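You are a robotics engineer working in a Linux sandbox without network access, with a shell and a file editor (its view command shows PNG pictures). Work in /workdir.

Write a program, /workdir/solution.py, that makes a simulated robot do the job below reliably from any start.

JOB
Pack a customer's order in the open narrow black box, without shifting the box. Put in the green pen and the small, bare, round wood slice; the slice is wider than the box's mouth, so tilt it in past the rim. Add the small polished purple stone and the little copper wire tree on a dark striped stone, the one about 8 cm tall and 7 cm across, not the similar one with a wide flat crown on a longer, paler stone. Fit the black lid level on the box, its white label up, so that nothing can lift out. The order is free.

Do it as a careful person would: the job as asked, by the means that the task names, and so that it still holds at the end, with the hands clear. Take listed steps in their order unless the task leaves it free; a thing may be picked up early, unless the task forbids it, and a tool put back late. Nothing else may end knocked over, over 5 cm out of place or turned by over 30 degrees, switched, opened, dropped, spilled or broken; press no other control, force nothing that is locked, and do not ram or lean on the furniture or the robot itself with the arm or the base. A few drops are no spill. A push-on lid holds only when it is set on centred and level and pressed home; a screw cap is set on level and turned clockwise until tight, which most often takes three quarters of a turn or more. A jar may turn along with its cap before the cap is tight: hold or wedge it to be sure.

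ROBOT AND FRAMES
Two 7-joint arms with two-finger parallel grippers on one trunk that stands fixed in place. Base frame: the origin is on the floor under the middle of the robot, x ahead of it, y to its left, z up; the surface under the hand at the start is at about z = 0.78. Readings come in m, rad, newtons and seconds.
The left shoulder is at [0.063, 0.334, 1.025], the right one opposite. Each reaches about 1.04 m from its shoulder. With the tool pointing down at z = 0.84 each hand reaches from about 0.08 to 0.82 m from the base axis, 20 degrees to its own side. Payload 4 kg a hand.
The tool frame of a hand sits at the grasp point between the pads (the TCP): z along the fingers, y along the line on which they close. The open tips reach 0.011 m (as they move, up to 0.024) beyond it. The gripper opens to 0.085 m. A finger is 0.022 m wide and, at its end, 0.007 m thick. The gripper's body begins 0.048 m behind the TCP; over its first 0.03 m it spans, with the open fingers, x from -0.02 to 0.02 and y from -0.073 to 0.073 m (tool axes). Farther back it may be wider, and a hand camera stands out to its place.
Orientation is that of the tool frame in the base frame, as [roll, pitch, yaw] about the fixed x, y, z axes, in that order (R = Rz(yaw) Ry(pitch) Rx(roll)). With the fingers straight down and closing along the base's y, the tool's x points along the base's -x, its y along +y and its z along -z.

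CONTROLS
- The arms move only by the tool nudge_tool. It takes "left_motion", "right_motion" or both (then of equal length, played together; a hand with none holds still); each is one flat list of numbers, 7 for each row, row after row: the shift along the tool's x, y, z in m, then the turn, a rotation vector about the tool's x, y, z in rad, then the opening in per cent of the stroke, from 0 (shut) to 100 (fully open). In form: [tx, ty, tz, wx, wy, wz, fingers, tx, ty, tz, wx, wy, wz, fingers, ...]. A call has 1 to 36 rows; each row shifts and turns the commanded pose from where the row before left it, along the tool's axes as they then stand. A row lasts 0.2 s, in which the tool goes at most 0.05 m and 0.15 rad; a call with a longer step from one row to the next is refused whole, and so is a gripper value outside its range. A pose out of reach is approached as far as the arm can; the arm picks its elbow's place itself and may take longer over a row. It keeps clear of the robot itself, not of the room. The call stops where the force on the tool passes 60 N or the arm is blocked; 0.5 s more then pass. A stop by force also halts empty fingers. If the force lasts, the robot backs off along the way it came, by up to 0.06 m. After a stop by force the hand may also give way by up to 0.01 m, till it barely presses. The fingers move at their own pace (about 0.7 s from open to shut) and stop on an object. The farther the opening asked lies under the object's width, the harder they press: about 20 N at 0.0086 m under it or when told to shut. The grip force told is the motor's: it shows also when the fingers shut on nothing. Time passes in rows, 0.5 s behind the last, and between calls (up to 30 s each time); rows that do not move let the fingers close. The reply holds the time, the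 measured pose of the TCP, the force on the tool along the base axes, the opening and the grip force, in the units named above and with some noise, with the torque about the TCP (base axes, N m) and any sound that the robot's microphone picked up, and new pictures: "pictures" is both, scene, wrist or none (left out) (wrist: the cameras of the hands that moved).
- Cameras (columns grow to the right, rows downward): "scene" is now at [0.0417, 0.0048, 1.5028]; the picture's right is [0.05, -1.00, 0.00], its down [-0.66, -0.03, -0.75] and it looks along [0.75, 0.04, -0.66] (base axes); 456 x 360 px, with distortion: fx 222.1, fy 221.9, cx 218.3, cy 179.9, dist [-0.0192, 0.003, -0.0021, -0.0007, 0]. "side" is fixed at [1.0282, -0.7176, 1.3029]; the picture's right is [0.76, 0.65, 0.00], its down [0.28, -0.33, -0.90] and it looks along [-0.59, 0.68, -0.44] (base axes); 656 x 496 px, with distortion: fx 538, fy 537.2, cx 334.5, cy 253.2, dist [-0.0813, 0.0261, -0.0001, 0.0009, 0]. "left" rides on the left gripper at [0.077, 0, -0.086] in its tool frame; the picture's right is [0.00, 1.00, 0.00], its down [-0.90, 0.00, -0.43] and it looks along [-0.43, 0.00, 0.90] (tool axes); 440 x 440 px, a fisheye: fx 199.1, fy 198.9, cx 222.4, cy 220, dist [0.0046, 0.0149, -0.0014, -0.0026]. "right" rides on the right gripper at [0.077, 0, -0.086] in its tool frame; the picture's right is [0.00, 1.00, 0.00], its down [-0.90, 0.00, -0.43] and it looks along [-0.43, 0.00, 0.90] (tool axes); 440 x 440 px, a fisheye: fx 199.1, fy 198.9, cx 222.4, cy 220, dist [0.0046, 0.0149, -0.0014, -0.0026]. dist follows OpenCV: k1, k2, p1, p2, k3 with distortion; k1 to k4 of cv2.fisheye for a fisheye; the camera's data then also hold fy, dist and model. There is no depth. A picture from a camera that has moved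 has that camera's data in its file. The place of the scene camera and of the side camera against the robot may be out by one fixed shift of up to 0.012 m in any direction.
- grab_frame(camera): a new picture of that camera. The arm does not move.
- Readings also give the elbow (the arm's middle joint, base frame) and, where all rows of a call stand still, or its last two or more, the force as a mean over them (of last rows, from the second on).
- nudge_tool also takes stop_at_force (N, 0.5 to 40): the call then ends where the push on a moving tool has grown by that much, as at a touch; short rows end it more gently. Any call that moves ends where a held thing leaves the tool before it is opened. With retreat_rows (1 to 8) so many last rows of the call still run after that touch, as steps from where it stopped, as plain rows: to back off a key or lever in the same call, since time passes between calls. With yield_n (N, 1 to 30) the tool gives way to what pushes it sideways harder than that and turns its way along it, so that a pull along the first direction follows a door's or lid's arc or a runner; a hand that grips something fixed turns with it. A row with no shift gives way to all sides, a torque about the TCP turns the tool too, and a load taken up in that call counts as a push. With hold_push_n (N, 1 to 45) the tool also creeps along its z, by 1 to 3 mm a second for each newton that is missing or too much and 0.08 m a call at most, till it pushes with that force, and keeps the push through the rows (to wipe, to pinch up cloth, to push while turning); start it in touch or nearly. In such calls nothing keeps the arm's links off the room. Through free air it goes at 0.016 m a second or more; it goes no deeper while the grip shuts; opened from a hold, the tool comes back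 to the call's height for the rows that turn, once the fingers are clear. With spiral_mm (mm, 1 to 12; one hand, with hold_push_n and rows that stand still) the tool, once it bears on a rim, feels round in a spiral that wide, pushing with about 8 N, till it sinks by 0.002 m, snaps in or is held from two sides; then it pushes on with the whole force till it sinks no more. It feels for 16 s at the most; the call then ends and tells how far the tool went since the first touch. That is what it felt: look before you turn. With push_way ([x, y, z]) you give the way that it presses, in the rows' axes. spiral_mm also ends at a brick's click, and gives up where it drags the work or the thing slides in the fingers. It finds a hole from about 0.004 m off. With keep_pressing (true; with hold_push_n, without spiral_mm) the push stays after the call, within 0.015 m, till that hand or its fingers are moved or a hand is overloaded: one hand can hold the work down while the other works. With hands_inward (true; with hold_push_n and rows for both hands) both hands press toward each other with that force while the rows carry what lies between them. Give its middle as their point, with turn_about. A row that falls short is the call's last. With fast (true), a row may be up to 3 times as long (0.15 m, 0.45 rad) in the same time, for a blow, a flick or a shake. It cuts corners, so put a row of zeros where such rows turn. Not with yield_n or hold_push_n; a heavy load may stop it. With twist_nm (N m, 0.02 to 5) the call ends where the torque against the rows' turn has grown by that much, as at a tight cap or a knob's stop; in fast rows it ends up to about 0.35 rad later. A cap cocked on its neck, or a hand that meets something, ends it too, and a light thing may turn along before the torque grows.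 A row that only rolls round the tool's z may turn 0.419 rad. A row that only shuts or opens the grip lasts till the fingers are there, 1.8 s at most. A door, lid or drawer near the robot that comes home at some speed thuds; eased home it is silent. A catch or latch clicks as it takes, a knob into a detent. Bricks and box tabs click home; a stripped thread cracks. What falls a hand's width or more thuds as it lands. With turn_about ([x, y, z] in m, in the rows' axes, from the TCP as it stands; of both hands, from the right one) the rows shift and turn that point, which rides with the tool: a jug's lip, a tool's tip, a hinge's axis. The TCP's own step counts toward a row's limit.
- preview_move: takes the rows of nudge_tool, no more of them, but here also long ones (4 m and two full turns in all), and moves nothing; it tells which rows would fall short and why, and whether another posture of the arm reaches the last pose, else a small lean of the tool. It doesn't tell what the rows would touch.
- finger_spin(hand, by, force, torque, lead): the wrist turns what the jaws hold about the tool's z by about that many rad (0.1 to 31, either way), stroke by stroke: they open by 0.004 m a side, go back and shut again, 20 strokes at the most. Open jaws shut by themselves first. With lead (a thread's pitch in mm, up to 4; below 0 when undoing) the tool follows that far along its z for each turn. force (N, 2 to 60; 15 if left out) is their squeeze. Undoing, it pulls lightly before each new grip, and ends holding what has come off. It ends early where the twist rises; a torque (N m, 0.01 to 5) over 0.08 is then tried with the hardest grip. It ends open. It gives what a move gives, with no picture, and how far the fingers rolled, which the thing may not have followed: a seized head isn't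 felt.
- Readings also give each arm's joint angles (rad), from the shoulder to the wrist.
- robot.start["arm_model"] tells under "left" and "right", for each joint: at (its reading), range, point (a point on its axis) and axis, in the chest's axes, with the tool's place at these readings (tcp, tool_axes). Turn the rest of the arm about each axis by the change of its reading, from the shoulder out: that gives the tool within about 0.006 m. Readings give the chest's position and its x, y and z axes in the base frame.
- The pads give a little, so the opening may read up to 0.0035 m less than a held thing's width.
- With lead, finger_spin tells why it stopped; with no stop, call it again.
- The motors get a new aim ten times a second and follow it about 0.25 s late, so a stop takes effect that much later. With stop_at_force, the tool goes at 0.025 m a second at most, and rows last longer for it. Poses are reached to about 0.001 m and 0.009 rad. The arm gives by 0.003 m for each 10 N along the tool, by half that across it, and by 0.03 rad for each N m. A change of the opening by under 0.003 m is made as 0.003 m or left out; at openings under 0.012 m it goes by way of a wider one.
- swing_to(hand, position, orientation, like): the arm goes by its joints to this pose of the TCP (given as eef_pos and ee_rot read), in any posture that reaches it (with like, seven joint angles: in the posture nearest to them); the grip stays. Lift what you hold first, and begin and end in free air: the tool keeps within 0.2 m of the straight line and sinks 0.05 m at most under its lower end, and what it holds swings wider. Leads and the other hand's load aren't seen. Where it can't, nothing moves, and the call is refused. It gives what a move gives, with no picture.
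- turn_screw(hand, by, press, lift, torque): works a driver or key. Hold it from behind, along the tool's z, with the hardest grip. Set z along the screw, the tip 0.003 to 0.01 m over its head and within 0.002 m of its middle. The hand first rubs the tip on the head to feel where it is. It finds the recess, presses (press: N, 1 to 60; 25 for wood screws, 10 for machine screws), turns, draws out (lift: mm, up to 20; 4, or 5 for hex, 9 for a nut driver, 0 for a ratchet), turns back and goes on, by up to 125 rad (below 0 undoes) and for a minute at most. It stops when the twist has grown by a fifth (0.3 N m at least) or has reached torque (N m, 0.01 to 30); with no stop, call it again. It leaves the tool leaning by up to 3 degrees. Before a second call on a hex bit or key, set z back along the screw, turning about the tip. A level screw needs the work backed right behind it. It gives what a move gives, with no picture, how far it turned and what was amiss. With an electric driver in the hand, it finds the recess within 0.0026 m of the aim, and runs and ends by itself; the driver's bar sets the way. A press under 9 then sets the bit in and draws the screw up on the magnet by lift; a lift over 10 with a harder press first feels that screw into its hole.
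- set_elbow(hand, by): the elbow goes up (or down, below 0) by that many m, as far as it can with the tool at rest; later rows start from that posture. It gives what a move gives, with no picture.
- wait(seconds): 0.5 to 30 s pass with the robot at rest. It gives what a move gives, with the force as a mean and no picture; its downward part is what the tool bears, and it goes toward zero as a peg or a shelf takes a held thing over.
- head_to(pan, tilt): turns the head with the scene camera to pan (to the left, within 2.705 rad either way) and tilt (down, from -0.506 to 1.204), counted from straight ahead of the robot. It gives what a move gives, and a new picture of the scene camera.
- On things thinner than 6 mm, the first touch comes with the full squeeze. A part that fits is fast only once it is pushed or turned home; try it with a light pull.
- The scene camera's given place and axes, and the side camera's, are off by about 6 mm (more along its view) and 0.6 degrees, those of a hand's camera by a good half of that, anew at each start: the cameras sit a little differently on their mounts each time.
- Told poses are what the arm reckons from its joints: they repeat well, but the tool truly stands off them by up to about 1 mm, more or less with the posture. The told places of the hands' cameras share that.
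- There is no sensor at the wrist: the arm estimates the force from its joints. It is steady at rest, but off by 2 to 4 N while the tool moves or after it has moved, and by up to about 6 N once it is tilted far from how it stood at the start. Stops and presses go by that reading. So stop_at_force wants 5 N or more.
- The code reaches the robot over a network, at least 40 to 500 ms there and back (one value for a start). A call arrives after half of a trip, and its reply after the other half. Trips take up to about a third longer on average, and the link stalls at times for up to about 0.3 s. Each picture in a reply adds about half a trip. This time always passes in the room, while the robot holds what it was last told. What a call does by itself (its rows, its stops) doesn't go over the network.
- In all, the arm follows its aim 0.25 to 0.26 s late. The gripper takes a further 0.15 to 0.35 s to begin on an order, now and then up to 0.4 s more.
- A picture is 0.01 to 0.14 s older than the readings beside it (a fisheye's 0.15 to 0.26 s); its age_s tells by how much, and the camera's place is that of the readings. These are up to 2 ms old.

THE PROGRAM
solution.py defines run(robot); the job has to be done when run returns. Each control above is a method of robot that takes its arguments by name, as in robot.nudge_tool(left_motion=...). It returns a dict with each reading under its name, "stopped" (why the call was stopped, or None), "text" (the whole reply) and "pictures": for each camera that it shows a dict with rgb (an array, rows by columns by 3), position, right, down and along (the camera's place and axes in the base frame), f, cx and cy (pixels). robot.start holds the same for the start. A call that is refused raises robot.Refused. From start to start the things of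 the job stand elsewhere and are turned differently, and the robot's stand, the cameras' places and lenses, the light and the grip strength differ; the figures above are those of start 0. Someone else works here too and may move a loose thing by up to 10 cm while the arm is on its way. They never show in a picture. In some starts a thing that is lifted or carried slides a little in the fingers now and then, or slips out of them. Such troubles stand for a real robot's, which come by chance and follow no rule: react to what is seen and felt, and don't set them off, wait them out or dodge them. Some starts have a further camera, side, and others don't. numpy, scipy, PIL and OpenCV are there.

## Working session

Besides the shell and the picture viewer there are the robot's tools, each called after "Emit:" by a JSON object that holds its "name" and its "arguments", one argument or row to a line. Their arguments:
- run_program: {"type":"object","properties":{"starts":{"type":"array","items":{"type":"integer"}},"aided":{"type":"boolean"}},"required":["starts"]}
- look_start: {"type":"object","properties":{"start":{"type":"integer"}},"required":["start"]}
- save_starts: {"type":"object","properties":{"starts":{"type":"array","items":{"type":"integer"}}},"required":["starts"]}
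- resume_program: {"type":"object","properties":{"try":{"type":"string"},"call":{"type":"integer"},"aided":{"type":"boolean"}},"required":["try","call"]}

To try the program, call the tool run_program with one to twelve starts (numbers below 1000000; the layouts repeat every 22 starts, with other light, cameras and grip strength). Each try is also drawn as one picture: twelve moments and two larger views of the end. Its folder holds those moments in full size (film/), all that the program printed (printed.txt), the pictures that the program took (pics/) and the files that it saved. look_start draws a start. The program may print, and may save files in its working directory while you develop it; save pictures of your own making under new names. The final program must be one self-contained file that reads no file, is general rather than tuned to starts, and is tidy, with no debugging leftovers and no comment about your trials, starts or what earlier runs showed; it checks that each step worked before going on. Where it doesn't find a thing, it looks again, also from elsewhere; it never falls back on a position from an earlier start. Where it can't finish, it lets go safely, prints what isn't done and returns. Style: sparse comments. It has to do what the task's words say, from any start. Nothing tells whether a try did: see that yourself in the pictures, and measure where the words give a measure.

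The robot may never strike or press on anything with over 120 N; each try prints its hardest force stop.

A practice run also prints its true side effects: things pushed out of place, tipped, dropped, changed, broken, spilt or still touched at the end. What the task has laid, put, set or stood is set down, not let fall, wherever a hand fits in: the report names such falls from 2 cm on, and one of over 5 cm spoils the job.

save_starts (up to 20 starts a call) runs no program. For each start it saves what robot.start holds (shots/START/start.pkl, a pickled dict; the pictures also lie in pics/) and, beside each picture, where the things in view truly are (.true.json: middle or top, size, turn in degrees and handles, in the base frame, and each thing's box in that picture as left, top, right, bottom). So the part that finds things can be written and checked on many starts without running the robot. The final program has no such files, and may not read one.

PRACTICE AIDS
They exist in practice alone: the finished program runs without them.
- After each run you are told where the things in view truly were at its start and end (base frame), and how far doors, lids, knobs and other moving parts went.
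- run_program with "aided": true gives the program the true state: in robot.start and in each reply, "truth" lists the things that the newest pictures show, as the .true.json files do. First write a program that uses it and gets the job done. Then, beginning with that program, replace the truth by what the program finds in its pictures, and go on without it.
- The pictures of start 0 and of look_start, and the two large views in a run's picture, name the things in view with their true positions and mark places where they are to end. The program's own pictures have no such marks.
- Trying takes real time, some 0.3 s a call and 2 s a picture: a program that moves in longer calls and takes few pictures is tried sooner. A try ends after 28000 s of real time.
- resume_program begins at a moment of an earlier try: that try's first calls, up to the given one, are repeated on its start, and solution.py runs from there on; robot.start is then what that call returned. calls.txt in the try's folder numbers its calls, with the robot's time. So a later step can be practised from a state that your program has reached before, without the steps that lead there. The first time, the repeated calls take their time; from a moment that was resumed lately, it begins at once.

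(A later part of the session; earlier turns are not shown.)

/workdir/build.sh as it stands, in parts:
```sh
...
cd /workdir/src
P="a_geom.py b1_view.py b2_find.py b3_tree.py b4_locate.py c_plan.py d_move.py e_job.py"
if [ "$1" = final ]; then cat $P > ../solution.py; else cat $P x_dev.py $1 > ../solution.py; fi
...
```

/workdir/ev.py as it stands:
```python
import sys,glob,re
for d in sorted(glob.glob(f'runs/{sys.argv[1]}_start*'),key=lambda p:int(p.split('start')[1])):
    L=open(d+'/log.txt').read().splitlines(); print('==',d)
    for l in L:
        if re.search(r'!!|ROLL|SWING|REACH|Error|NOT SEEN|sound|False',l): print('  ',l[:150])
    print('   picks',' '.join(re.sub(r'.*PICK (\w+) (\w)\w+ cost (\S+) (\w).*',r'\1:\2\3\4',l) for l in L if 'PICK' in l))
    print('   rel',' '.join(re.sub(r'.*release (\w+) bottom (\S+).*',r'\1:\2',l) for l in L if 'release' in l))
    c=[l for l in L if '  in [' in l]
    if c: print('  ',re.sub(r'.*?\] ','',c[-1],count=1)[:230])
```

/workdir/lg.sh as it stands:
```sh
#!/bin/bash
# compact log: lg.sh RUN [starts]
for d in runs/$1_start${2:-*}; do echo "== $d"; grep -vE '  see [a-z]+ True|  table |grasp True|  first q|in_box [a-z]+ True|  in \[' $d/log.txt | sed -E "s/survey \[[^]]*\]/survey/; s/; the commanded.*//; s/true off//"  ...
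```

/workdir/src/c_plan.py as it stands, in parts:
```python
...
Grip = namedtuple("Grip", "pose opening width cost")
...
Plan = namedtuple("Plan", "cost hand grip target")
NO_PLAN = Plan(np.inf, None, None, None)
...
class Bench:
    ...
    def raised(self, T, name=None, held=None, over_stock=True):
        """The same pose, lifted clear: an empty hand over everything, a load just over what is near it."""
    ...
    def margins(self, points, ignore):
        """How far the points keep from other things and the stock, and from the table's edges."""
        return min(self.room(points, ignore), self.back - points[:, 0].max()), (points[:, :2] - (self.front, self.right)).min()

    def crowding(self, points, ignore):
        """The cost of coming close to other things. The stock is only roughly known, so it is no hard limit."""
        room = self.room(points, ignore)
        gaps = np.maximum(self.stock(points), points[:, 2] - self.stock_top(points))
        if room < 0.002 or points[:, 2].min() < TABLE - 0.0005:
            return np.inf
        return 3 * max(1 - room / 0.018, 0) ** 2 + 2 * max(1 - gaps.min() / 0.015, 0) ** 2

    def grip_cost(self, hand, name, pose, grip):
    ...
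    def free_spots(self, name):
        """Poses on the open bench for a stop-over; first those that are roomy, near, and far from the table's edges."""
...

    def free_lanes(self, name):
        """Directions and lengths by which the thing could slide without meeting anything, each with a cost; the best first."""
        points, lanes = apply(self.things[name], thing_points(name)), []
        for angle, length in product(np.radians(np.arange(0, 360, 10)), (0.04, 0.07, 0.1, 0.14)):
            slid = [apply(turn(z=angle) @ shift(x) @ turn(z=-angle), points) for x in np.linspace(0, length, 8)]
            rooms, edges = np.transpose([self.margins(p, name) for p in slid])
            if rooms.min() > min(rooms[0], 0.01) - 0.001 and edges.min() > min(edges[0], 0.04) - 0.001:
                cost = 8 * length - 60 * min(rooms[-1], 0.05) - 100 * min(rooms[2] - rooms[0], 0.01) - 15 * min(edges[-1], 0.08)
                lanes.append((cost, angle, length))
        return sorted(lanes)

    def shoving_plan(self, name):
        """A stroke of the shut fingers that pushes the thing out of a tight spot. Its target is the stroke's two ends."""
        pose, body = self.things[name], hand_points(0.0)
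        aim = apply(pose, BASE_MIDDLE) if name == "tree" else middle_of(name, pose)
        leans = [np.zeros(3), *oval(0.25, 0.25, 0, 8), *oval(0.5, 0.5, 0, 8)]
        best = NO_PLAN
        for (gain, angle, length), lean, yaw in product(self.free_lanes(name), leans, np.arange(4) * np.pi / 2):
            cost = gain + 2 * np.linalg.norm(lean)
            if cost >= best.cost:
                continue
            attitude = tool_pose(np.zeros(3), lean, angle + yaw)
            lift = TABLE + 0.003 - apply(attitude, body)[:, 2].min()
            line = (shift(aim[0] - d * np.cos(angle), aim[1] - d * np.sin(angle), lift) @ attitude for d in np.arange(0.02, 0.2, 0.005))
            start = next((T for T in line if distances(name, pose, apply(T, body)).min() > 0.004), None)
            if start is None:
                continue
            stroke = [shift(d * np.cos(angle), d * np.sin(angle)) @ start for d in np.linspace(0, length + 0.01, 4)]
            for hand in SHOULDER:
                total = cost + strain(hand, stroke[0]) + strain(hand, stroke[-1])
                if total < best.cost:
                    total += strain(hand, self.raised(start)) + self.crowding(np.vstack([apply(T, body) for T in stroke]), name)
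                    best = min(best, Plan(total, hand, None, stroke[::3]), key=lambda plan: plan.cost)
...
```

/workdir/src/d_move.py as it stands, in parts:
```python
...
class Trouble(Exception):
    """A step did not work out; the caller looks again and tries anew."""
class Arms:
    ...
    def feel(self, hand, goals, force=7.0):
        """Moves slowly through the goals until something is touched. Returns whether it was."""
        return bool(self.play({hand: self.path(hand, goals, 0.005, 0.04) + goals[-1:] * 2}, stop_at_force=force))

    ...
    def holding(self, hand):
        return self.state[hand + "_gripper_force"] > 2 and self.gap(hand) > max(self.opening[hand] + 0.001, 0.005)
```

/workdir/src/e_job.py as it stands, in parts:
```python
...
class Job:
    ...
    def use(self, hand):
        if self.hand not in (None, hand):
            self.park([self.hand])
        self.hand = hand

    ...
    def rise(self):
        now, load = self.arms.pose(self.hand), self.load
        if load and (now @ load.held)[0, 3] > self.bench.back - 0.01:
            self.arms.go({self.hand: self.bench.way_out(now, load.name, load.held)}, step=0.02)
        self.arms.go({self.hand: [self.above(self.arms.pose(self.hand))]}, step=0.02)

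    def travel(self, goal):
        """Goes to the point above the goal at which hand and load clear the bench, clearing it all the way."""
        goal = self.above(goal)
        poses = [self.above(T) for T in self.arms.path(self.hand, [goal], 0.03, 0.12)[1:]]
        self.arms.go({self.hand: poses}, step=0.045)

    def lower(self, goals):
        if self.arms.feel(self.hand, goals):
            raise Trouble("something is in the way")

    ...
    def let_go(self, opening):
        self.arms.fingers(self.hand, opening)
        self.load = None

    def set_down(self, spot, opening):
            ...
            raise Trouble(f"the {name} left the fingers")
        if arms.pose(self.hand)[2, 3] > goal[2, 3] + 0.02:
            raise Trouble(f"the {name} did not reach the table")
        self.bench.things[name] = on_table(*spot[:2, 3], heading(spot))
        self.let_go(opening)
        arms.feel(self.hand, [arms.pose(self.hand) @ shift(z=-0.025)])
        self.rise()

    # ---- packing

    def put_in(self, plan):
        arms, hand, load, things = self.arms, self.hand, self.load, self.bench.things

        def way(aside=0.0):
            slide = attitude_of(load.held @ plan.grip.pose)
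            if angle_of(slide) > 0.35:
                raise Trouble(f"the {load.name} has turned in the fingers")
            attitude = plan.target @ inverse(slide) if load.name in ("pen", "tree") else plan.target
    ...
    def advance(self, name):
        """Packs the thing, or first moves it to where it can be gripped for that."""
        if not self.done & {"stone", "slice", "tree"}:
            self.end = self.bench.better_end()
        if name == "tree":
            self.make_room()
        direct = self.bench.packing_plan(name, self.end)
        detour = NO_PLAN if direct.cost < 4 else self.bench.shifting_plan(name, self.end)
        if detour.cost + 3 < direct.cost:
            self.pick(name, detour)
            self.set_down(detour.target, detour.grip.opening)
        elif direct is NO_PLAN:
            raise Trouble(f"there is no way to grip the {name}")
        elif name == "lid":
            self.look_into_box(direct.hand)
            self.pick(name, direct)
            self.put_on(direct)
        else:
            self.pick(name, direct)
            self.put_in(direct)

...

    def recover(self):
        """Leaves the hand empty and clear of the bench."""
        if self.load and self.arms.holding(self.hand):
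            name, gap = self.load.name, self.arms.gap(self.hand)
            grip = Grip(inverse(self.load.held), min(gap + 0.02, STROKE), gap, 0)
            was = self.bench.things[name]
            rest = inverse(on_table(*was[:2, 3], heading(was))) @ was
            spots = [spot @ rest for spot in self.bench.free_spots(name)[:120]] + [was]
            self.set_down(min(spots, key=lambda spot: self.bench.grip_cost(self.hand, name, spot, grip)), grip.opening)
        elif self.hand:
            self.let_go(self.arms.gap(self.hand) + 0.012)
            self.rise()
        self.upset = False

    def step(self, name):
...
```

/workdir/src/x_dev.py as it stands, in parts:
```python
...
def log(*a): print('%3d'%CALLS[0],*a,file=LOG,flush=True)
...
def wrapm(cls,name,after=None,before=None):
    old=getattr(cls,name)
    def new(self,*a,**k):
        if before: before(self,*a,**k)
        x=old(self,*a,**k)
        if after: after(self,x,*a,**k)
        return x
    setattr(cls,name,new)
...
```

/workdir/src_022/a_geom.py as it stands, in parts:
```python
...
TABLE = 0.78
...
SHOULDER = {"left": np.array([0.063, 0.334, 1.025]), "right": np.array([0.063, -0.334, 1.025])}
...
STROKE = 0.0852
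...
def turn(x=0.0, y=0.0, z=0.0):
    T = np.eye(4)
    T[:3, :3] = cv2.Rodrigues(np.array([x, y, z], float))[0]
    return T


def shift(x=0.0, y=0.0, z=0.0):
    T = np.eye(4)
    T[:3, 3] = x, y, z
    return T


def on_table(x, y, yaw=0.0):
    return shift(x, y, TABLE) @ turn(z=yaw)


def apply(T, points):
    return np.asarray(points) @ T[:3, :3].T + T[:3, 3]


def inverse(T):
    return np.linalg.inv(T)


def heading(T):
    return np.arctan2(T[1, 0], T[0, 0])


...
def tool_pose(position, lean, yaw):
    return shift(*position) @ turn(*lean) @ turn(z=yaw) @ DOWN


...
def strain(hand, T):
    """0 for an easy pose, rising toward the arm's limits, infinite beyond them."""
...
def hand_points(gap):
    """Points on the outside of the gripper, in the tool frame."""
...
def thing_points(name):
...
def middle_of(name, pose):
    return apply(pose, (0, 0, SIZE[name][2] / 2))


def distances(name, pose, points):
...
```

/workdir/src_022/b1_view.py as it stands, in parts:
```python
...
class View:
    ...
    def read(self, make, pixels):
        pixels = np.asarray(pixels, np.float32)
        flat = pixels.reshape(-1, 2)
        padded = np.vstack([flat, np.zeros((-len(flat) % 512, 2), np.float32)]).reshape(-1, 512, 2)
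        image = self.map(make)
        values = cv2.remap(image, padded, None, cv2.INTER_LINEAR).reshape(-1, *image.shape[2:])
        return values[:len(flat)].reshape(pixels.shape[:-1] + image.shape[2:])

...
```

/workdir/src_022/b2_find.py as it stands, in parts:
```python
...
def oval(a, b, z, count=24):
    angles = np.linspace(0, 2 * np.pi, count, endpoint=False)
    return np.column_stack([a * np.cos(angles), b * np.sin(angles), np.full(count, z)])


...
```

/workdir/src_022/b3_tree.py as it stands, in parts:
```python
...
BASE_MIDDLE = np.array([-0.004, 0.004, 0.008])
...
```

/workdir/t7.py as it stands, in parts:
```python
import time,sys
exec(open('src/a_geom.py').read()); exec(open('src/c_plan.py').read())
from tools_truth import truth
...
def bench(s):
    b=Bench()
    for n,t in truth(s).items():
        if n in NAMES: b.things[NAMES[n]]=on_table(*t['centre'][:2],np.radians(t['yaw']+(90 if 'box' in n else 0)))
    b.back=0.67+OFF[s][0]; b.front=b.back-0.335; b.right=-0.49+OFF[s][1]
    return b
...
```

View /workdir/v/a.png

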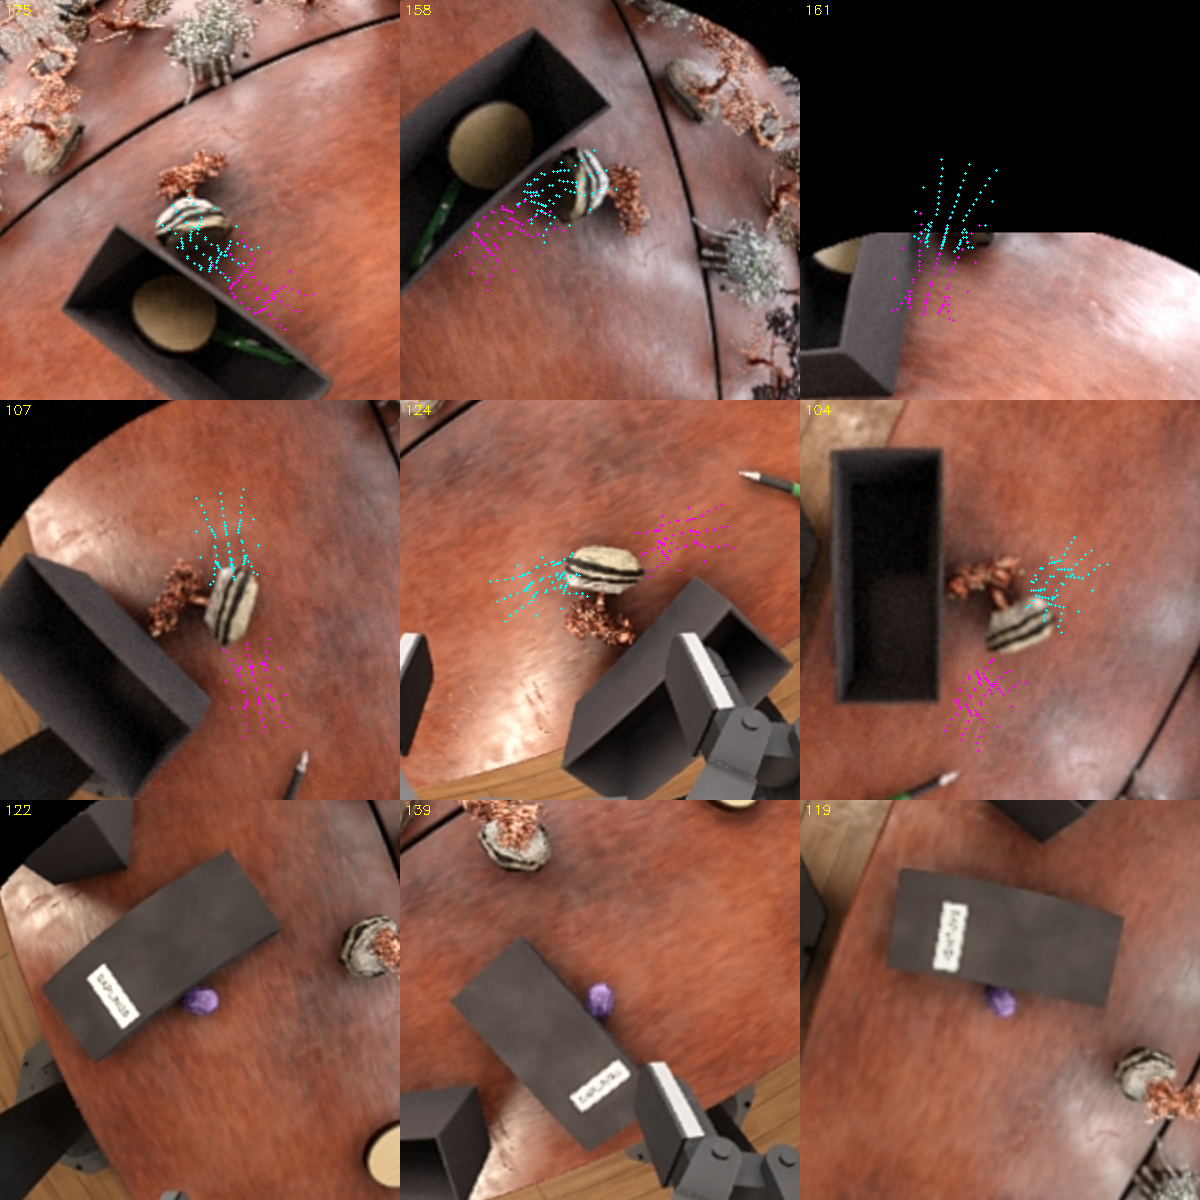

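```bash
cd /workdir && python3 - <<'EOF'
def sub(f,a,b):
    s=open('src/'+f).read(); assert s.count(a)==1,(f,a,s.count(a)); open('src/'+f,'w').write(s.replace(a,b))
s=open('src/c_plan.py').read()
i=s.index('    def free_lanes(')
open('src/c_plan.py','w').write(s[:i]+'''    def free_lanes(self, name):
        """Directions and lengths by which the thing could slide without meeting anything, each with a cost; the best first."""
        points, lanes = apply(self.things[name], thing_points(name)), []
        for angle, length in product(np.radians(np.arange(0, 360, 10)), (0.04, 0.07, 0.1, 0.14)):
            way = apply(turn(z=angle), (length, 0, 0))
            rooms, edges = np.transpose([self.margins(points + t * way, name) for t in np.linspace(0, 1, 8)])
            if rooms.min() > min(rooms[0], 0.01) - 0.001 and edges.min() > min(edges[0], 0.04) - 0.001:
                gain = 60 * min(rooms[-1], 0.05) + 100 * min(rooms[2] - rooms[0], 0.01) + 15 * min(edges[-1], 0.08)
                lanes.append((8 * length - gain, angle, length))
        return sorted(lanes)

    def shoving_plan(self, name):
        """A stroke of the shut fingers that pushes the thing out of a tight spot. Its target is the stroke's two ends."""
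        pose, body = self.things[name], hand_points(0.0)
        aim = apply(pose, BASE_MIDDLE) if name == "tree" else middle_of(name, pose)
        leans = [np.zeros(3), *oval(0.25, 0.25, 0, 8), *oval(0.5, 0.5, 0, 8)]
        best = NO_PLAN
        for (cost, angle, length), lean, yaw, aside in product(self.free_lanes(name), leans, range(4), (0, -0.008, 0.008)):
            cost += 2 * np.linalg.norm(lean) + 100 * abs(aside)
            if cost >= best.cost:
                continue
            attitude = tool_pose(np.zeros(3), lean, yaw * np.pi / 2)
            lane = on_table(*aim[:2], angle) @ shift(0, aside, 0.003 - apply(attitude, body)[:, 2].min())
            starts = (x for x in np.arange(-0.02, -0.2, -0.006)
                      if distances(name, pose, apply(lane @ shift(x) @ attitude, body)).min() > 0.004)
            stroke = [lane @ shift(x) @ attitude for x in next(starts, -0.2) + np.linspace(0, length + 0.012, 4)]
            cost += self.crowding(np.vstack([apply(T, body) for T in stroke]), name)
            for hand in SHOULDER if cost < best.cost else ():
                total = cost + sum(strain(hand, T) for T in (self.raised(stroke[0]), stroke[0], stroke[-1]))
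                best = min(best, Plan(total, hand, None, stroke[::3]), key=lambda plan: plan.cost)
        return best
''')
sub('e_job.py','''    # ---- packing
''','''    def shove(self, name):
        plan = self.bench.shoving_plan(name)
        if plan is NO_PLAN:
            raise Trouble(f"there is no way to get at the {name}")
        start, end = plan.target
        self.use(plan.hand)
        self.arms.opening[plan.hand] = 0.0
        self.travel(start)
        self.lower([start])
        self.stale = True
        self.arms.feel(plan.hand, [end], force=8.0)
        self.arms.feel(plan.hand, [start])
        self.rise()

    # ---- packing
''')
sub('e_job.py','''            raise Trouble(f"there is no way to grip the {name}")
''','''            self.shove(name)
''')
sub('e_job.py','''    def recover(self):
        """Leaves the hand empty and clear of the bench."""
        if self.load and self.arms.holding(self.hand):
            name, gap = self.load.name, self.arms.gap(self.hand)
            grip = Grip(inverse(self.load.held), min(gap + 0.02, STROKE), gap, 0)
            was = self.bench.things[name]
            rest = inverse(on_table(*was[:2, 3], heading(was))) @ was
            spots = [spot @ rest for spot in self.bench.free_spots(name)[:120]] + [was]
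            self.set_down(min(spots, key=lambda spot: self.bench.grip_cost(self.hand, name, spot, grip)), grip.opening)
        elif self.hand:
            self.let_go(self.arms.gap(self.hand) + 0.012)
            self.rise()
        self.upset = False
''','''    def put_aside(self):
        name, gap = self.load.name, self.arms.gap(self.hand)
        grip = Grip(inverse(self.load.held), min(gap + 0.02, STROKE), gap, 0)
        was = self.bench.things[name]
        rest = inverse(on_table(*was[:2, 3], heading(was))) @ was
        spots = [spot @ rest for spot in self.bench.free_spots(name)[:120]] + [was]
        self.set_down(min(spots, key=lambda spot: self.bench.grip_cost(self.hand, name, spot, grip)), grip.opening)

    def recover(self):
        """Leaves the hand empty and clear of the bench. A load goes to a free spot or, failing that, straight down."""
        arms, hand = self.arms, self.hand
        if self.load and arms.holding(hand):
            with suppress(Trouble):
                self.put_aside()
        if self.load and arms.holding(hand):
            arms.feel(hand, [shift(z=TABLE - arms.pose(hand)[2, 3]) @ arms.pose(hand)], force=6.0)
        if hand:
            self.let_go(arms.gap(hand) + 0.012)
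            self.rise()
        self.upset = False
''')
open('src/x_dev.py','a').write('''
wrapm(Bench,'shoving_plan',lambda b,p,n:log('SHOVE',n,p.hand,'%.1f'%p.cost,p.target and [np.round(T[:3,3],3).tolist() for T in p.target]))
''')
EOF
sed -i 's/ROLL|SWING/ROLL|SHOVE|SWING/' ev.py; python3 t31.py; ./build.sh
```

```text
box 0.23; lid 0.33; pen -0.16; stone -1.0; slice 0.21; tree 0.22; 
 022_start14 direct inf 0.0s shove 0.1615703277074938 left 11.3s [array([0.585, 0.044, 0.81 ]), array([0.634, 0.062, 0.81 ])] [ 0.1   0.22 -0.97]
box 0.22; lid 0.33; pen 0.3; stone 0.32; slice 0.26; tree 0.2; 
 021_start9 direct inf 0.0s shove -4.358411270957666 left 4.5s [array([0.525, 0.02 , 0.808]), array([0.544, 0.13 , 0.808])] [-0.  0. -1.]
box 0.28; lid 0.27; pen 0.31; stone 0.3; slice 0.27; tree 0.23; 
 022_start1 direct 4.718360669618114 0.2s shove 1.1475717812600887 left 11.6s [array([0.481, 0.051, 0.808]), array([0.533, 0.061, 0.808])] [-0.  0. -1.]
```

Emit:
{"name": "run_program", "arguments": {
  "starts": [1,3,7,8,11,14],
  "aided": true
}}

```text
start 1: the program ran to its end; ended at 814 s after 403 calls; force stops 0; side effects: none; picture: runs/023_start1/film.png
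truly, at the start (base frame, m): pen middle [0.502, -0.057, 0.785], turned 137.0 degrees; black packing box middle [0.492, 0.283, 0.828], turned -17.0 degrees; small wood slice middle [0.63, -0.13, 0.787], turned 175.0 degrees; little copper tree middle [0.665, 0.058, 0.82], turned 1.0 degrees; tumbled amethyst middle [0.45, -0.321, 0.787], turned -99.0 degrees; black packing box lid middle [0.5, 0.111, 0.794], turned -78.0 degrees; trailing bead plant middle [0.753, 0.253, 0.837], turned -90.0 degrees; flat copper tree middle [0.758, 0.139, 0.821], turned -90.0 degrees; lacy copper tree middle [0.801, 0.361, 0.846], turned -90.0 degrees
truly, at the end (base frame, m): pen middle [0.48, 0.285, 0.788], turned 64.0 degrees; black packing box middle [0.475, 0.286, 0.828], turned -25.0 degrees; small wood slice middle [0.489, 0.316, 0.81], turned 141.0 degrees; little copper tree middle [0.455, 0.26, 0.832], turned 40.0 degrees; tumbled amethyst middle [-0.047, -0.226, 0.053], turned 34.0 degrees; black packing box lid middle [0.5, 0.111, 0.794], turned -78.0 degrees

start 3: the program ran to its end; ended at 356 s after 143 calls; force stops 0; side effects: none; picture: runs/023_start3/film.png
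truly, at the start (base frame, m): pen middle [0.515, -0.043, 0.785], turned -60.0 degrees; black packing box middle [0.576, 0.098, 0.828], turned -100.0 degrees; small wood slice middle [0.51, -0.216, 0.787], turned -12.0 degrees; little copper tree middle [0.811, 0.096, 0.82], turned -90.0 degrees; tumbled amethyst middle [0.602, -0.047, 0.787], turned 119.0 degrees; black packing box lid middle [0.575, 0.358, 0.794], turned 32.0 degrees
truly, at the end (base frame, m): pen middle [0.575, 0.088, 0.788], turned 157.0 degrees; black packing box middle [0.577, 0.098, 0.828], turned -99.0 degrees; small wood slice middle [0.547, 0.102, 0.81], turned -161.0 degrees; little copper tree middle [0.617, 0.099, 0.827], turned 138.0 degrees; tumbled amethyst middle [0.517, 0.098, 0.794], turned -68.0 degrees; black packing box lid middle [0.576, 0.098, 0.866], turned 81.0 degrees

start 7: the program ran to its end; ended at 367 s after 149 calls; force stops 0; side effects: none; picture: runs/023_start7/film.png
truly, at the start (base frame, m): pen middle [0.499, 0.093, 0.785], turned -36.0 degrees; black packing box middle [0.625, -0.027, 0.828], turned 6.0 degrees; small wood slice middle [0.424, -0.241, 0.787], turned 102.0 degrees; little copper tree middle [0.761, 0.046, 0.82], turned -90.0 degrees; tumbled amethyst middle [0.547, -0.026, 0.787], turned 81.0 degrees; black packing box lid middle [0.597, 0.283, 0.794], turned -153.0 degrees; trailing bead plant middle [0.753, 0.253, 0.837], turned -90.0 degrees
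truly, at the end (base frame, m): pen middle [0.599, -0.031, 0.788], turned -86.0 degrees; black packing box middle [0.623, -0.022, 0.828], turned 6.0 degrees; small wood slice middle [0.627, 0.005, 0.815], turned -81.0 degrees; little copper tree middle [0.631, -0.063, 0.826], turned 78.0 degrees; tumbled amethyst middle [0.633, -0.008, 0.791], turned -68.0 degrees; black packing box lid middle [0.623, -0.023, 0.866], turned -174.0 degrees

start 8: the program ran to its end; ended at 300 s after 146 calls; force stops 0; side effects: none; picture: runs/023_start8/film.png
truly, at the start (base frame, m): pen middle [0.619, -0.201, 0.785], turned 10.0 degrees; black packing box middle [0.432, 0.096, 0.828], turned -6.0 degrees; small wood slice middle [0.558, -0.05, 0.787], turned 26.0 degrees; little copper tree middle [0.761, 0.096, 0.82], turned -90.0 degrees; tumbled amethyst middle [0.442, -0.042, 0.787], turned 78.0 degrees; black packing box lid middle [0.455, 0.378, 0.794], turned 84.0 degrees
truly, at the end (base frame, m): pen middle [0.405, 0.091, 0.788], turned -98.0 degrees; black packing box middle [0.43, 0.094, 0.828], turned -6.0 degrees; small wood slice middle [0.433, 0.122, 0.81], turned -9.0 degrees; little copper tree middle [0.43, 0.05, 0.825], turned 61.0 degrees; tumbled amethyst middle [0.44, 0.153, 0.791], turned 170.0 degrees; black packing box lid middle [0.431, 0.093, 0.866], turned -6.0 degrees

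start 11: the program ran to its end; ended at 875 s after 374 calls; force stops 0; side effects: none; picture: runs/023_start11/film.png
truly, at the start (base frame, m): pen middle [0.617, -0.209, 0.785], turned 48.0 degrees; black packing box middle [0.627, 0.054, 0.828], turned 164.0 degrees; small wood slice middle [0.59, -0.331, 0.787], turned -17.0 degrees; little copper tree middle [0.761, 0.096, 0.82], turned -90.0 degrees; tumbled amethyst middle [0.667, -0.327, 0.787], turned 7.0 degrees; black packing box lid middle [0.55, 0.384, 0.794], turned -6.0 degrees
truly, at the end (base frame, m): pen middle [0.604, 0.06, 0.789], turned 79.0 degrees; black packing box middle [0.63, 0.061, 0.828], turned 167.0 degrees; small wood slice middle [0.641, 0.093, 0.813], turned -117.0 degrees; little copper tree middle [0.471, -0.041, 0.82], turned 43.0 degrees; tumbled amethyst middle [0.654, 0.114, 0.791], turned 160.0 degrees; black packing box lid middle [0.55, 0.384, 0.794], turned -6.0 degrees

start 14: the program ran to its end; ended at 468 s after 188 calls; force stops 0; side effects: none; picture: runs/023_start14/film.png
truly, at the start (base frame, m): pen middle [0.543, -0.02, 0.785], turned -166.0 degrees; black packing box middle [0.567, 0.085, 0.828], turned 116.0 degrees; small wood slice middle [0.505, -0.182, 0.787], turned 6.0 degrees; little copper tree middle [0.811, 0.046, 0.82], turned -90.0 degrees; tumbled amethyst middle [0.628, -0.407, 0.787], turned 22.0 degrees; black packing box lid middle [0.493, 0.355, 0.794], turned 6.0 degrees
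truly, at the end (base frame, m): pen middle [0.554, 0.085, 0.79], turned 46.0 degrees; black packing box middle [0.566, 0.084, 0.828], turned 116.0 degrees; small wood slice middle [0.588, 0.097, 0.81], turned 75.0 degrees; little copper tree middle [0.528, 0.074, 0.832], turned 7.0 degrees; tumbled amethyst middle [0.609, 0.115, 0.791], turned -68.0 degrees; black packing box lid middle [0.567, 0.084, 0.866], turned 116.0 degrees
```

```bash
cd /workdir && python3 ev.py 023
```

```text
== runs/023_start1
    49 !! pen: the pen has moved
    78 !! stone: stopped in row 6 (left hand): the held thing left the tool; the commanded pose is now the measured one
   111   in_box stone NOT SEEN False [-648.5, 360.0, -727.0]
   111 !! stone: the stone is not to be seen
   144   in_box stone NOT SEEN False [-649.2, 359.0, -727.0]
   144 !! stone: the stone is not to be seen
   177   in_box stone NOT SEEN False [-649.2, 359.3, -727.0]
   177 !! stone: the stone is not to be seen
   211   in_box stone NOT SEEN False [-649.2, 359.6, -727.0]
   211 !! stone: the stone is not to be seen
   244   in_box stone NOT SEEN False [-649.0, 359.3, -727.0]
   244 !! stone: the stone is not to be seen
   277   in_box stone NOT SEEN False [-648.9, 359.4, -727.0]
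   277 !! stone: the stone is not to be seen
   310   in_box stone NOT SEEN False [-649.2, 359.0, -727.0]
   310 !! stone: the stone is not to be seen
   369 !! tree: stopped in row 11 (left hand): the held thing left the tool; the commanded pose is now the measured one
   403 !! Not done: stone, lid
   picks pen:r0.0v pen:l0.0d pen:l0.6d stone:l0.5d slice:l0.5d tree:l3.5d
   rel pen:-1.1 pen:-1.0 stone:48.4 slice:6.3 tree:109.5
   pen [-4, 6] t0 z[0.784, 0.794] | box [0, -1] t0 z[0.78, 0.877] | slice [27, 5] t53 z[0.781, 0.848]
== runs/023_start3
   143 !! The order is packed and the lid is on.
   picks pen:r0.5d stone:l0.3d slice:l0.0d tree:l5.3v tree:l0.1d lid:l0.0d
   rel pen:-1.1 stone:8.7 slice:5.9 tree:0.3 tree:10.2 lid:73.5
   pen [-1, 10] t34 z[0.781, 0.796] | box [0, 0] t0 z[0.78, 0.877] | slice [30, 2] t37 z[0.776, 0.845] | tree [-40, -7] t9 z[0.781, 0.873] | stone [59, 9] t31 z[0.781, 0.808]
== runs/023_start7
   100   ROLL 18 1
   100   ROLL 18 1
   149 !! The order is packed and the lid is on.
   picks pen:r0.6d stone:l2.7d slice:l1.5d tree:l5.2v tree:l0.3d lid:l0.7d
   rel pen:-1.1 stone:6.5 slice:7.7 tree:0.1 tree:7.9 lid:73.0
   pen [-6, 22] t38 z[0.78, 0.797] | box [2, -1] t0 z[0.78, 0.877] | slice [28, -8] t56 z[0.779, 0.852] | tree [-32, -4] t8 z[0.784, 0.875] | stone [15, -12] t0 z[0.784, 0.798]
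== runs/023_start8
   117 !! lid: the lid has moved
   146 !! The order is packed and the lid is on.
   picks pen:l0.7d stone:l0.2d slice:l0.0d tree:l4.5v tree:l0.0d lid:l0.2d lid:l0.3d
   rel pen:-1.6 stone:14.0 slice:6.0 tree:0.5 tree:10.7 lid:72.0
   pen [-4, 15] t55 z[0.779, 0.797] | box [1, 0] t0 z[0.78, 0.877] | slice [31, -1] t40 z[0.779, 0.841] | tree [-32, -3] t8 z[0.787, 0.877] | stone [62, -5] t0 z[0.784, 0.798]
== runs/023_start11
    93 !! tree: the fingers did not get round the tree
   135 !! tree: stopped in row 3 (left hand): the held thing left the tool; the commanded pose is now the measured one
   178 !! tree: stopped in row 3 (left hand): the held thing left the tool; the commanded pose is now the measured one
   220 !! tree: stopped in row 3 (left hand): the held thing left the tool; the commanded pose is now the measured one
   262 !! tree: stopped in row 7 (left hand): the held thing left the tool; the commanded pose is now the measured one
   323 !! tree: stopped in row 4 (left hand): the held thing left the tool; the commanded pose is now the measured one
   374 !! Not done: tree, lid
   picks pen:r3.4d stone:r4.2d slice:r0.9d tree:l21.1v tree:l21.1v tree:l20.0v tree:l16.0v tree:l14.0v tree:l7.4v tree:l0.0d tree:r1.6v
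   rel pen:4.0 stone:4.1 slice:18.6 tree:42.1 tree:32.2 tree:33.1 tree:99.3 tree:2.2 tree:108.2 tree:-5.7
   pen [-6, 24] t156 z[0.782, 0.796] | box [1, 0] t0 z[0.78, 0.877] | slice [28, -5] t59 z[0.771, 0.861] | stone [58, -5] t0 z[0.784, 0.798]
== runs/023_start14
   110 !! tree: stopped in row 5 (left hand): the held thing left the tool; the commanded pose is now the measured one
   188 !! The order is packed and the lid is on.
   picks pen:l0.0d stone:r0.3d slice:l0.0d tree:l6.3v tree:l0.6d tree:r1.1d lid:l0.0d
   rel pen:-2.3 stone:8.2 slice:8.1 tree:0.1 tree:31.6 tree:14.2 lid:73.4
   pen [-9, 5] t142 z[0.782, 0.797] | box [0, -2] t0 z[0.78, 0.877] | slice [26, 0] t38 z[0.777, 0.844] | tree [-37, 5] t13 z[0.783, 0.881] | stone [53, 7] t0 z[0.784, 0.798]
```

```bash
cd /workdir && W=130 ./lg.sh 023 1 | head -80
```

```text
== runs/023_start1
 29 survey {'box': [0.492, 0.284], 'lid': [0.501, 0.111], 'pen': [0.503, -0.057], 'stone': [0.452, -0.321], 'slice': [0.632, -0.12
 29 PICK pen right cost 0.0 via end 1 [ 0.503 -0.057] lean 0 w 10
 41   release pen bottom -1.1 gap 0.01
 44 PICK pen left cost 0.0 direct end 1 [ 0.532 -0.08 ] lean 26 w 10
 49 !! pen: the pen has moved
 51 PICK pen left cost 0.6 direct end 1 [ 0.484 -0.056] lean 26 w 10
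 63   inhand pen True q 0.89 gap 0.0088 slid [1, 0, 0] 0° TRUE slide [0, 0, -1] tilt 26/26
 64   release pen bottom -1.0 gap 0.0088
 68 PICK stone left cost 0.5 direct end 1 [ 0.452 -0.321] lean 30 w 22
 78    stop: stopped in row 6 (left hand): the held thing left the tool
 78 !! stone: stopped in row 6 (left hand): the held thing left the tool
 78   release stone bottom 48.4 gap 0.0177
109 survey {'box': [0.492, 0.285], 'lid': [0.501, 0.111], 'slice': [0.632, -0.129], 'tree': [0.666, 0.059]}
111   in_box stone NOT SEEN False [-648.5, 360.0, -727.0]
111 !! stone: the stone is not to be seen
142 survey {'box': [0.491, 0.284], 'lid': [0.501, 0.111], 'slice': [0.631, -0.129], 'tree': [0.667, 0.059]}
144   in_box stone NOT SEEN False [-649.2, 359.0, -727.0]
144 !! stone: the stone is not to be seen
175 survey {'box': [0.492, 0.284], 'lid': [0.501, 0.111], 'slice': [0.632, -0.129], 'tree': [0.667, 0.058]}
177   in_box stone NOT SEEN False [-649.2, 359.3, -727.0]
177 !! stone: the stone is not to be seen
209 survey {'box': [0.491, 0.285], 'lid': [0.501, 0.111], 'slice': [0.632, -0.129], 'tree': [0.667, 0.058]}
211   in_box stone NOT SEEN False [-649.2, 359.6, -727.0]
211 !! stone: the stone is not to be seen
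242 survey {'box': [0.491, 0.285], 'lid': [0.501, 0.111], 'slice': [0.632, -0.129], 'tree': [0.667, 0.059]}
244   in_box stone NOT SEEN False [-649.0, 359.3, -727.0]
244 !! stone: the stone is not to be seen
275 survey {'box': [0.492, 0.284], 'lid': [0.501, 0.111], 'slice': [0.632, -0.129], 'tree': [0.666, 0.058]}
277   in_box stone NOT SEEN False [-648.9, 359.4, -727.0]
277 !! stone: the stone is not to be seen
308 survey {'box': [0.491, 0.285], 'lid': [0.501, 0.111], 'slice': [0.632, -0.129], 'tree': [0.667, 0.058]}
310   in_box stone NOT SEEN False [-649.2, 359.0, -727.0]
310 !! stone: the stone is not to be seen
342 survey {'box': [0.491, 0.285], 'lid': [0.501, 0.111], 'slice': [0.632, -0.129], 'tree': [0.667, 0.059]}
342 PICK slice left cost 0.5 direct end 1 [ 0.632 -0.129] lean 55 w 68
353   inhand slice True q 0.74 gap 0.0677 slid [0, 0, -6] 0° TRUE slide [-1, 0, -3] tilt 66/62
354   release slice bottom 6.3 gap 0.0677
360 PICK tree left cost 3.5 direct end 1 [0.667 0.059] lean 0 w 65
369    stop: stopped in row 11 (left hand): the held thing left the tool
369 !! tree: stopped in row 11 (left hand): the held thing left the tool
369   release tree bottom 109.5 gap 0.0512
400 survey {'box': [0.476, 0.287], 'lid': [0.501, 0.111]}
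403 !! Not done: stone, lid
```

```bash
cd /workdir && sed -n '69,79p;361,370p' runs/023_start1/trace.txt | cut -c1-260; W=170 ./lg.sh 023 11 | tail -n +12 | cut -c1-170
```

```text
 69 nudge t163.0 l rows 25 f85.2 pos [0.4547, -0.3115, 0.9315] gap 0.0852 grip 0.0 F [-0.6, -1.3, -1.4] q [0.74, 0.92, -0.36, 0.96, -0.04, 0.88, 0.71]
 70 grab_ t0.0
 71 nudge t168.0 l rows 18 f45.0 pos [0.4508, -0.3104, 0.8529] gap 0.0449 grip 0.1 F [-0.4, -0.8, 0.5] q [0.74, 0.99, -0.35, 1.08, -0.04, 0.68, 0.7]
 72 grab_ t0.0
 73 nudge t171.3 l rows 10 f45.0 pos [0.45, -0.3109, 0.8156] gap 0.0452 grip 0.0 F [0.4, -1.5, 1.0] q [0.75, 1.03, -0.34, 1.13, -0.04, 0.58, 0.68]
 74 nudge t173.3 l rows 6 f45.0 pos [0.4517, -0.3111, 0.8045] gap 0.0452 grip 0.1 F [0.3, -1.1, 0.7] q [0.75, 1.05, -0.34, 1.13, -0.04, 0.56, 0.69] stopped in row 6 (left hand): the force on the tool changed by as much as was asked; the commanded pose now lies
 75 nudge t174.7 l rows 3 f45.0 pos [0.4504, -0.3103, 0.8076] gap 0.0452 grip 0.1 F [0.5, -1.3, -0.8] q [0.75, 1.04, -0.34, 1.14, -0.04, 0.56, 0.69]
 76 nudge t177.2 l rows 2 f18.0 pos [0.4505, -0.3103, 0.8075] gap 0.0219 grip 20.3 F [0.4, -1.1, -0.9] q [0.75, 1.04, -0.34, 1.14, -0.04, 0.56, 0.69]
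 77 nudge t179.0 l rows 5 f18.0 pos [0.45, -0.3112, 0.8381] gap 0.0219 grip 21.2 F [-0.7, -0.9, -1.0] q [0.75, 1.0, -0.34, 1.12, -0.04, 0.62, 0.67]
 78 nudge t181.0 l rows 25 f18.0 pos [0.4642, -0.1456, 0.8615] gap 0.0177 grip 0.1 F [0.5, -0.2, -0.8] q [0.66, 0.76, -0.2, 1.41, -0.06, 0.73, 0.45] stopped in row 6 (left hand): the held thing left the tool; the commanded pose is now the measured one
 79 nudge t182.8 l rows 2 f29.7 pos [0.4641, -0.1457, 0.8615] gap 0.0296 grip 0.1 F [0.6, -0.5, -1.0] q [0.66, 0.76, -0.2, 1.41, -0.05, 0.73, 0.45] heard: thud
361 nudge t723.4 l rows 15 f85.2 pos [0.6706, 0.061, 0.9318] gap 0.0852 grip 0.1 F [-0.7, -2.1, 1.0] q [0.3, 1.02, -0.4, 0.61, 0.34, 1.54, 0.81]
362 grab_ t0.0
363 nudge t726.9 l rows 11 f85.2 pos [0.6682, 0.0598, 0.8891] gap 0.0852 grip 0.0 F [-0.6, -1.0, 1.6] q [0.29, 1.04, -0.4, 0.72, 0.35, 1.43, 0.84]
364 grab_ t0.0
365 nudge t730.4 l rows 11 f85.2 pos [0.6694, 0.0602, 0.8519] gap 0.0852 grip 0.2 F [0.3, -1.2, 1.6] q [0.29, 1.07, -0.39, 0.77, 0.35, 1.35, 0.79]
366 nudge t732.1 l rows 4 f85.2 pos [0.6691, 0.06, 0.8436] gap 0.0852 grip 0.0 F [0.0, -1.3, 2.0] q [0.29, 1.08, -0.39, 0.78, 0.35, 1.33, 0.79]
367 nudge t734.7 l rows 2 f61.0 pos [0.6688, 0.0597, 0.844] gap 0.0653 grip 20.7 F [-0.5, -1.6, 1.8] q [0.29, 1.07, -0.38, 0.8, 0.35, 1.32, 0.78]
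368 nudge t737.5 l rows 10 f61.0 pos [0.6689, 0.06, 0.9696] gap 0.0639 grip 18.2 F [-1.4, -1.7, -0.2] q [0.33, 1.02, -0.38, 0.49, 0.32, 1.66, 0.85]
369 nudge t740.5 l rows 14 f61.0 pos [0.4893, 0.2514, 0.9556] gap 0.0512 grip 0.1 F [0.2, -1.3, 1.2] q [-0.16, 0.43, -0.33, 1.65, -0.02, 1.1, 0.2] stopped in row 11 (left hand): the held thing left the tool; the commanded pose is now the measured one
370 nudge t742.3 l rows 2 f63.2 pos [0.4896, 0.2513, 0.9556] gap 0.0639 grip 0.0 F [0.5, -0.6, 1.6] q [-0.16, 0.43, -0.32, 1.65, -0.02, 1.1, 0.19]
 80   release slice bottom 18.6 gap 0.068
 86 PICK tree left cost 21.1 via end 1 [0.76  0.096] lean 15 w 65
 93 !! tree: the fingers did not get round the tree
124 survey {'box': [0.634, 0.059], 'lid': [0.55, 0.384], 'tree': [0.762, 0.096]}
126 PICK tree left cost 21.1 via end 1 [0.762 0.096] lean 30 w 65
135    stop: stopped in row 3 (left hand): the held thing left the tool
135 !! tree: stopped in row 3 (left hand): the held thing left the tool
135   release tree bottom 42.1 gap 0.0467
167 survey {'box': [0.635, 0.059], 'lid': [0.549, 0.384], 'tree': [0.761, 0.095]}
169 PICK tree left cost 20.0 via end 1 [0.761 0.095] lean 30 w 65
178    stop: stopped in row 3 (left hand): the held thing left the tool
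178 !! tree: stopped in row 3 (left hand): the held thing left the tool
178   release tree bottom 32.2 gap 0.0535
209 survey {'box': [0.635, 0.059], 'lid': [0.55, 0.384], 'tree': [0.758, 0.094]}
211 PICK tree left cost 16.0 via end 1 [0.758 0.094] lean 30 w 65
220    stop: stopped in row 3 (left hand): the held thing left the tool
220 !! tree: stopped in row 3 (left hand): the held thing left the tool
220   release tree bottom 33.1 gap 0.054
252 survey {'box': [0.635, 0.059], 'lid': [0.55, 0.384], 'tree': [0.756, 0.09]}
254 PICK tree left cost 14.0 via end 1 [0.756 0.09 ] lean 30 w 65
262    stop: stopped in row 7 (left hand): the held thing left the tool
262 !! tree: stopped in row 7 (left hand): the held thing left the tool
262   release tree bottom 99.3 gap 0.0595
293 survey {'box': [0.629, 0.061], 'lid': [0.549, 0.384], 'tree': [0.732, 0.082]}
295 PICK tree left cost 7.4 via end 1 [0.732 0.082] lean 26 w 45
308   release tree bottom 2.2 gap 0.0435
314 PICK tree left cost 0.0 direct end 1 [0.53 0.16] lean 0 w 65
323    stop: stopped in row 4 (left hand): the held thing left the tool
323 !! tree: stopped in row 4 (left hand): the held thing left the tool
323   release tree bottom 108.2 gap 0.0612
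354 survey {'box': [0.628, 0.061], 'lid': [0.55, 0.384], 'tree': [0.48, 0.154]}
356 PICK tree right cost 1.6 via end 1 [0.48  0.154] lean 70 w 61
368   release tree bottom -5.7 gap 0.0615
374 !! Not done: tree, lid
```

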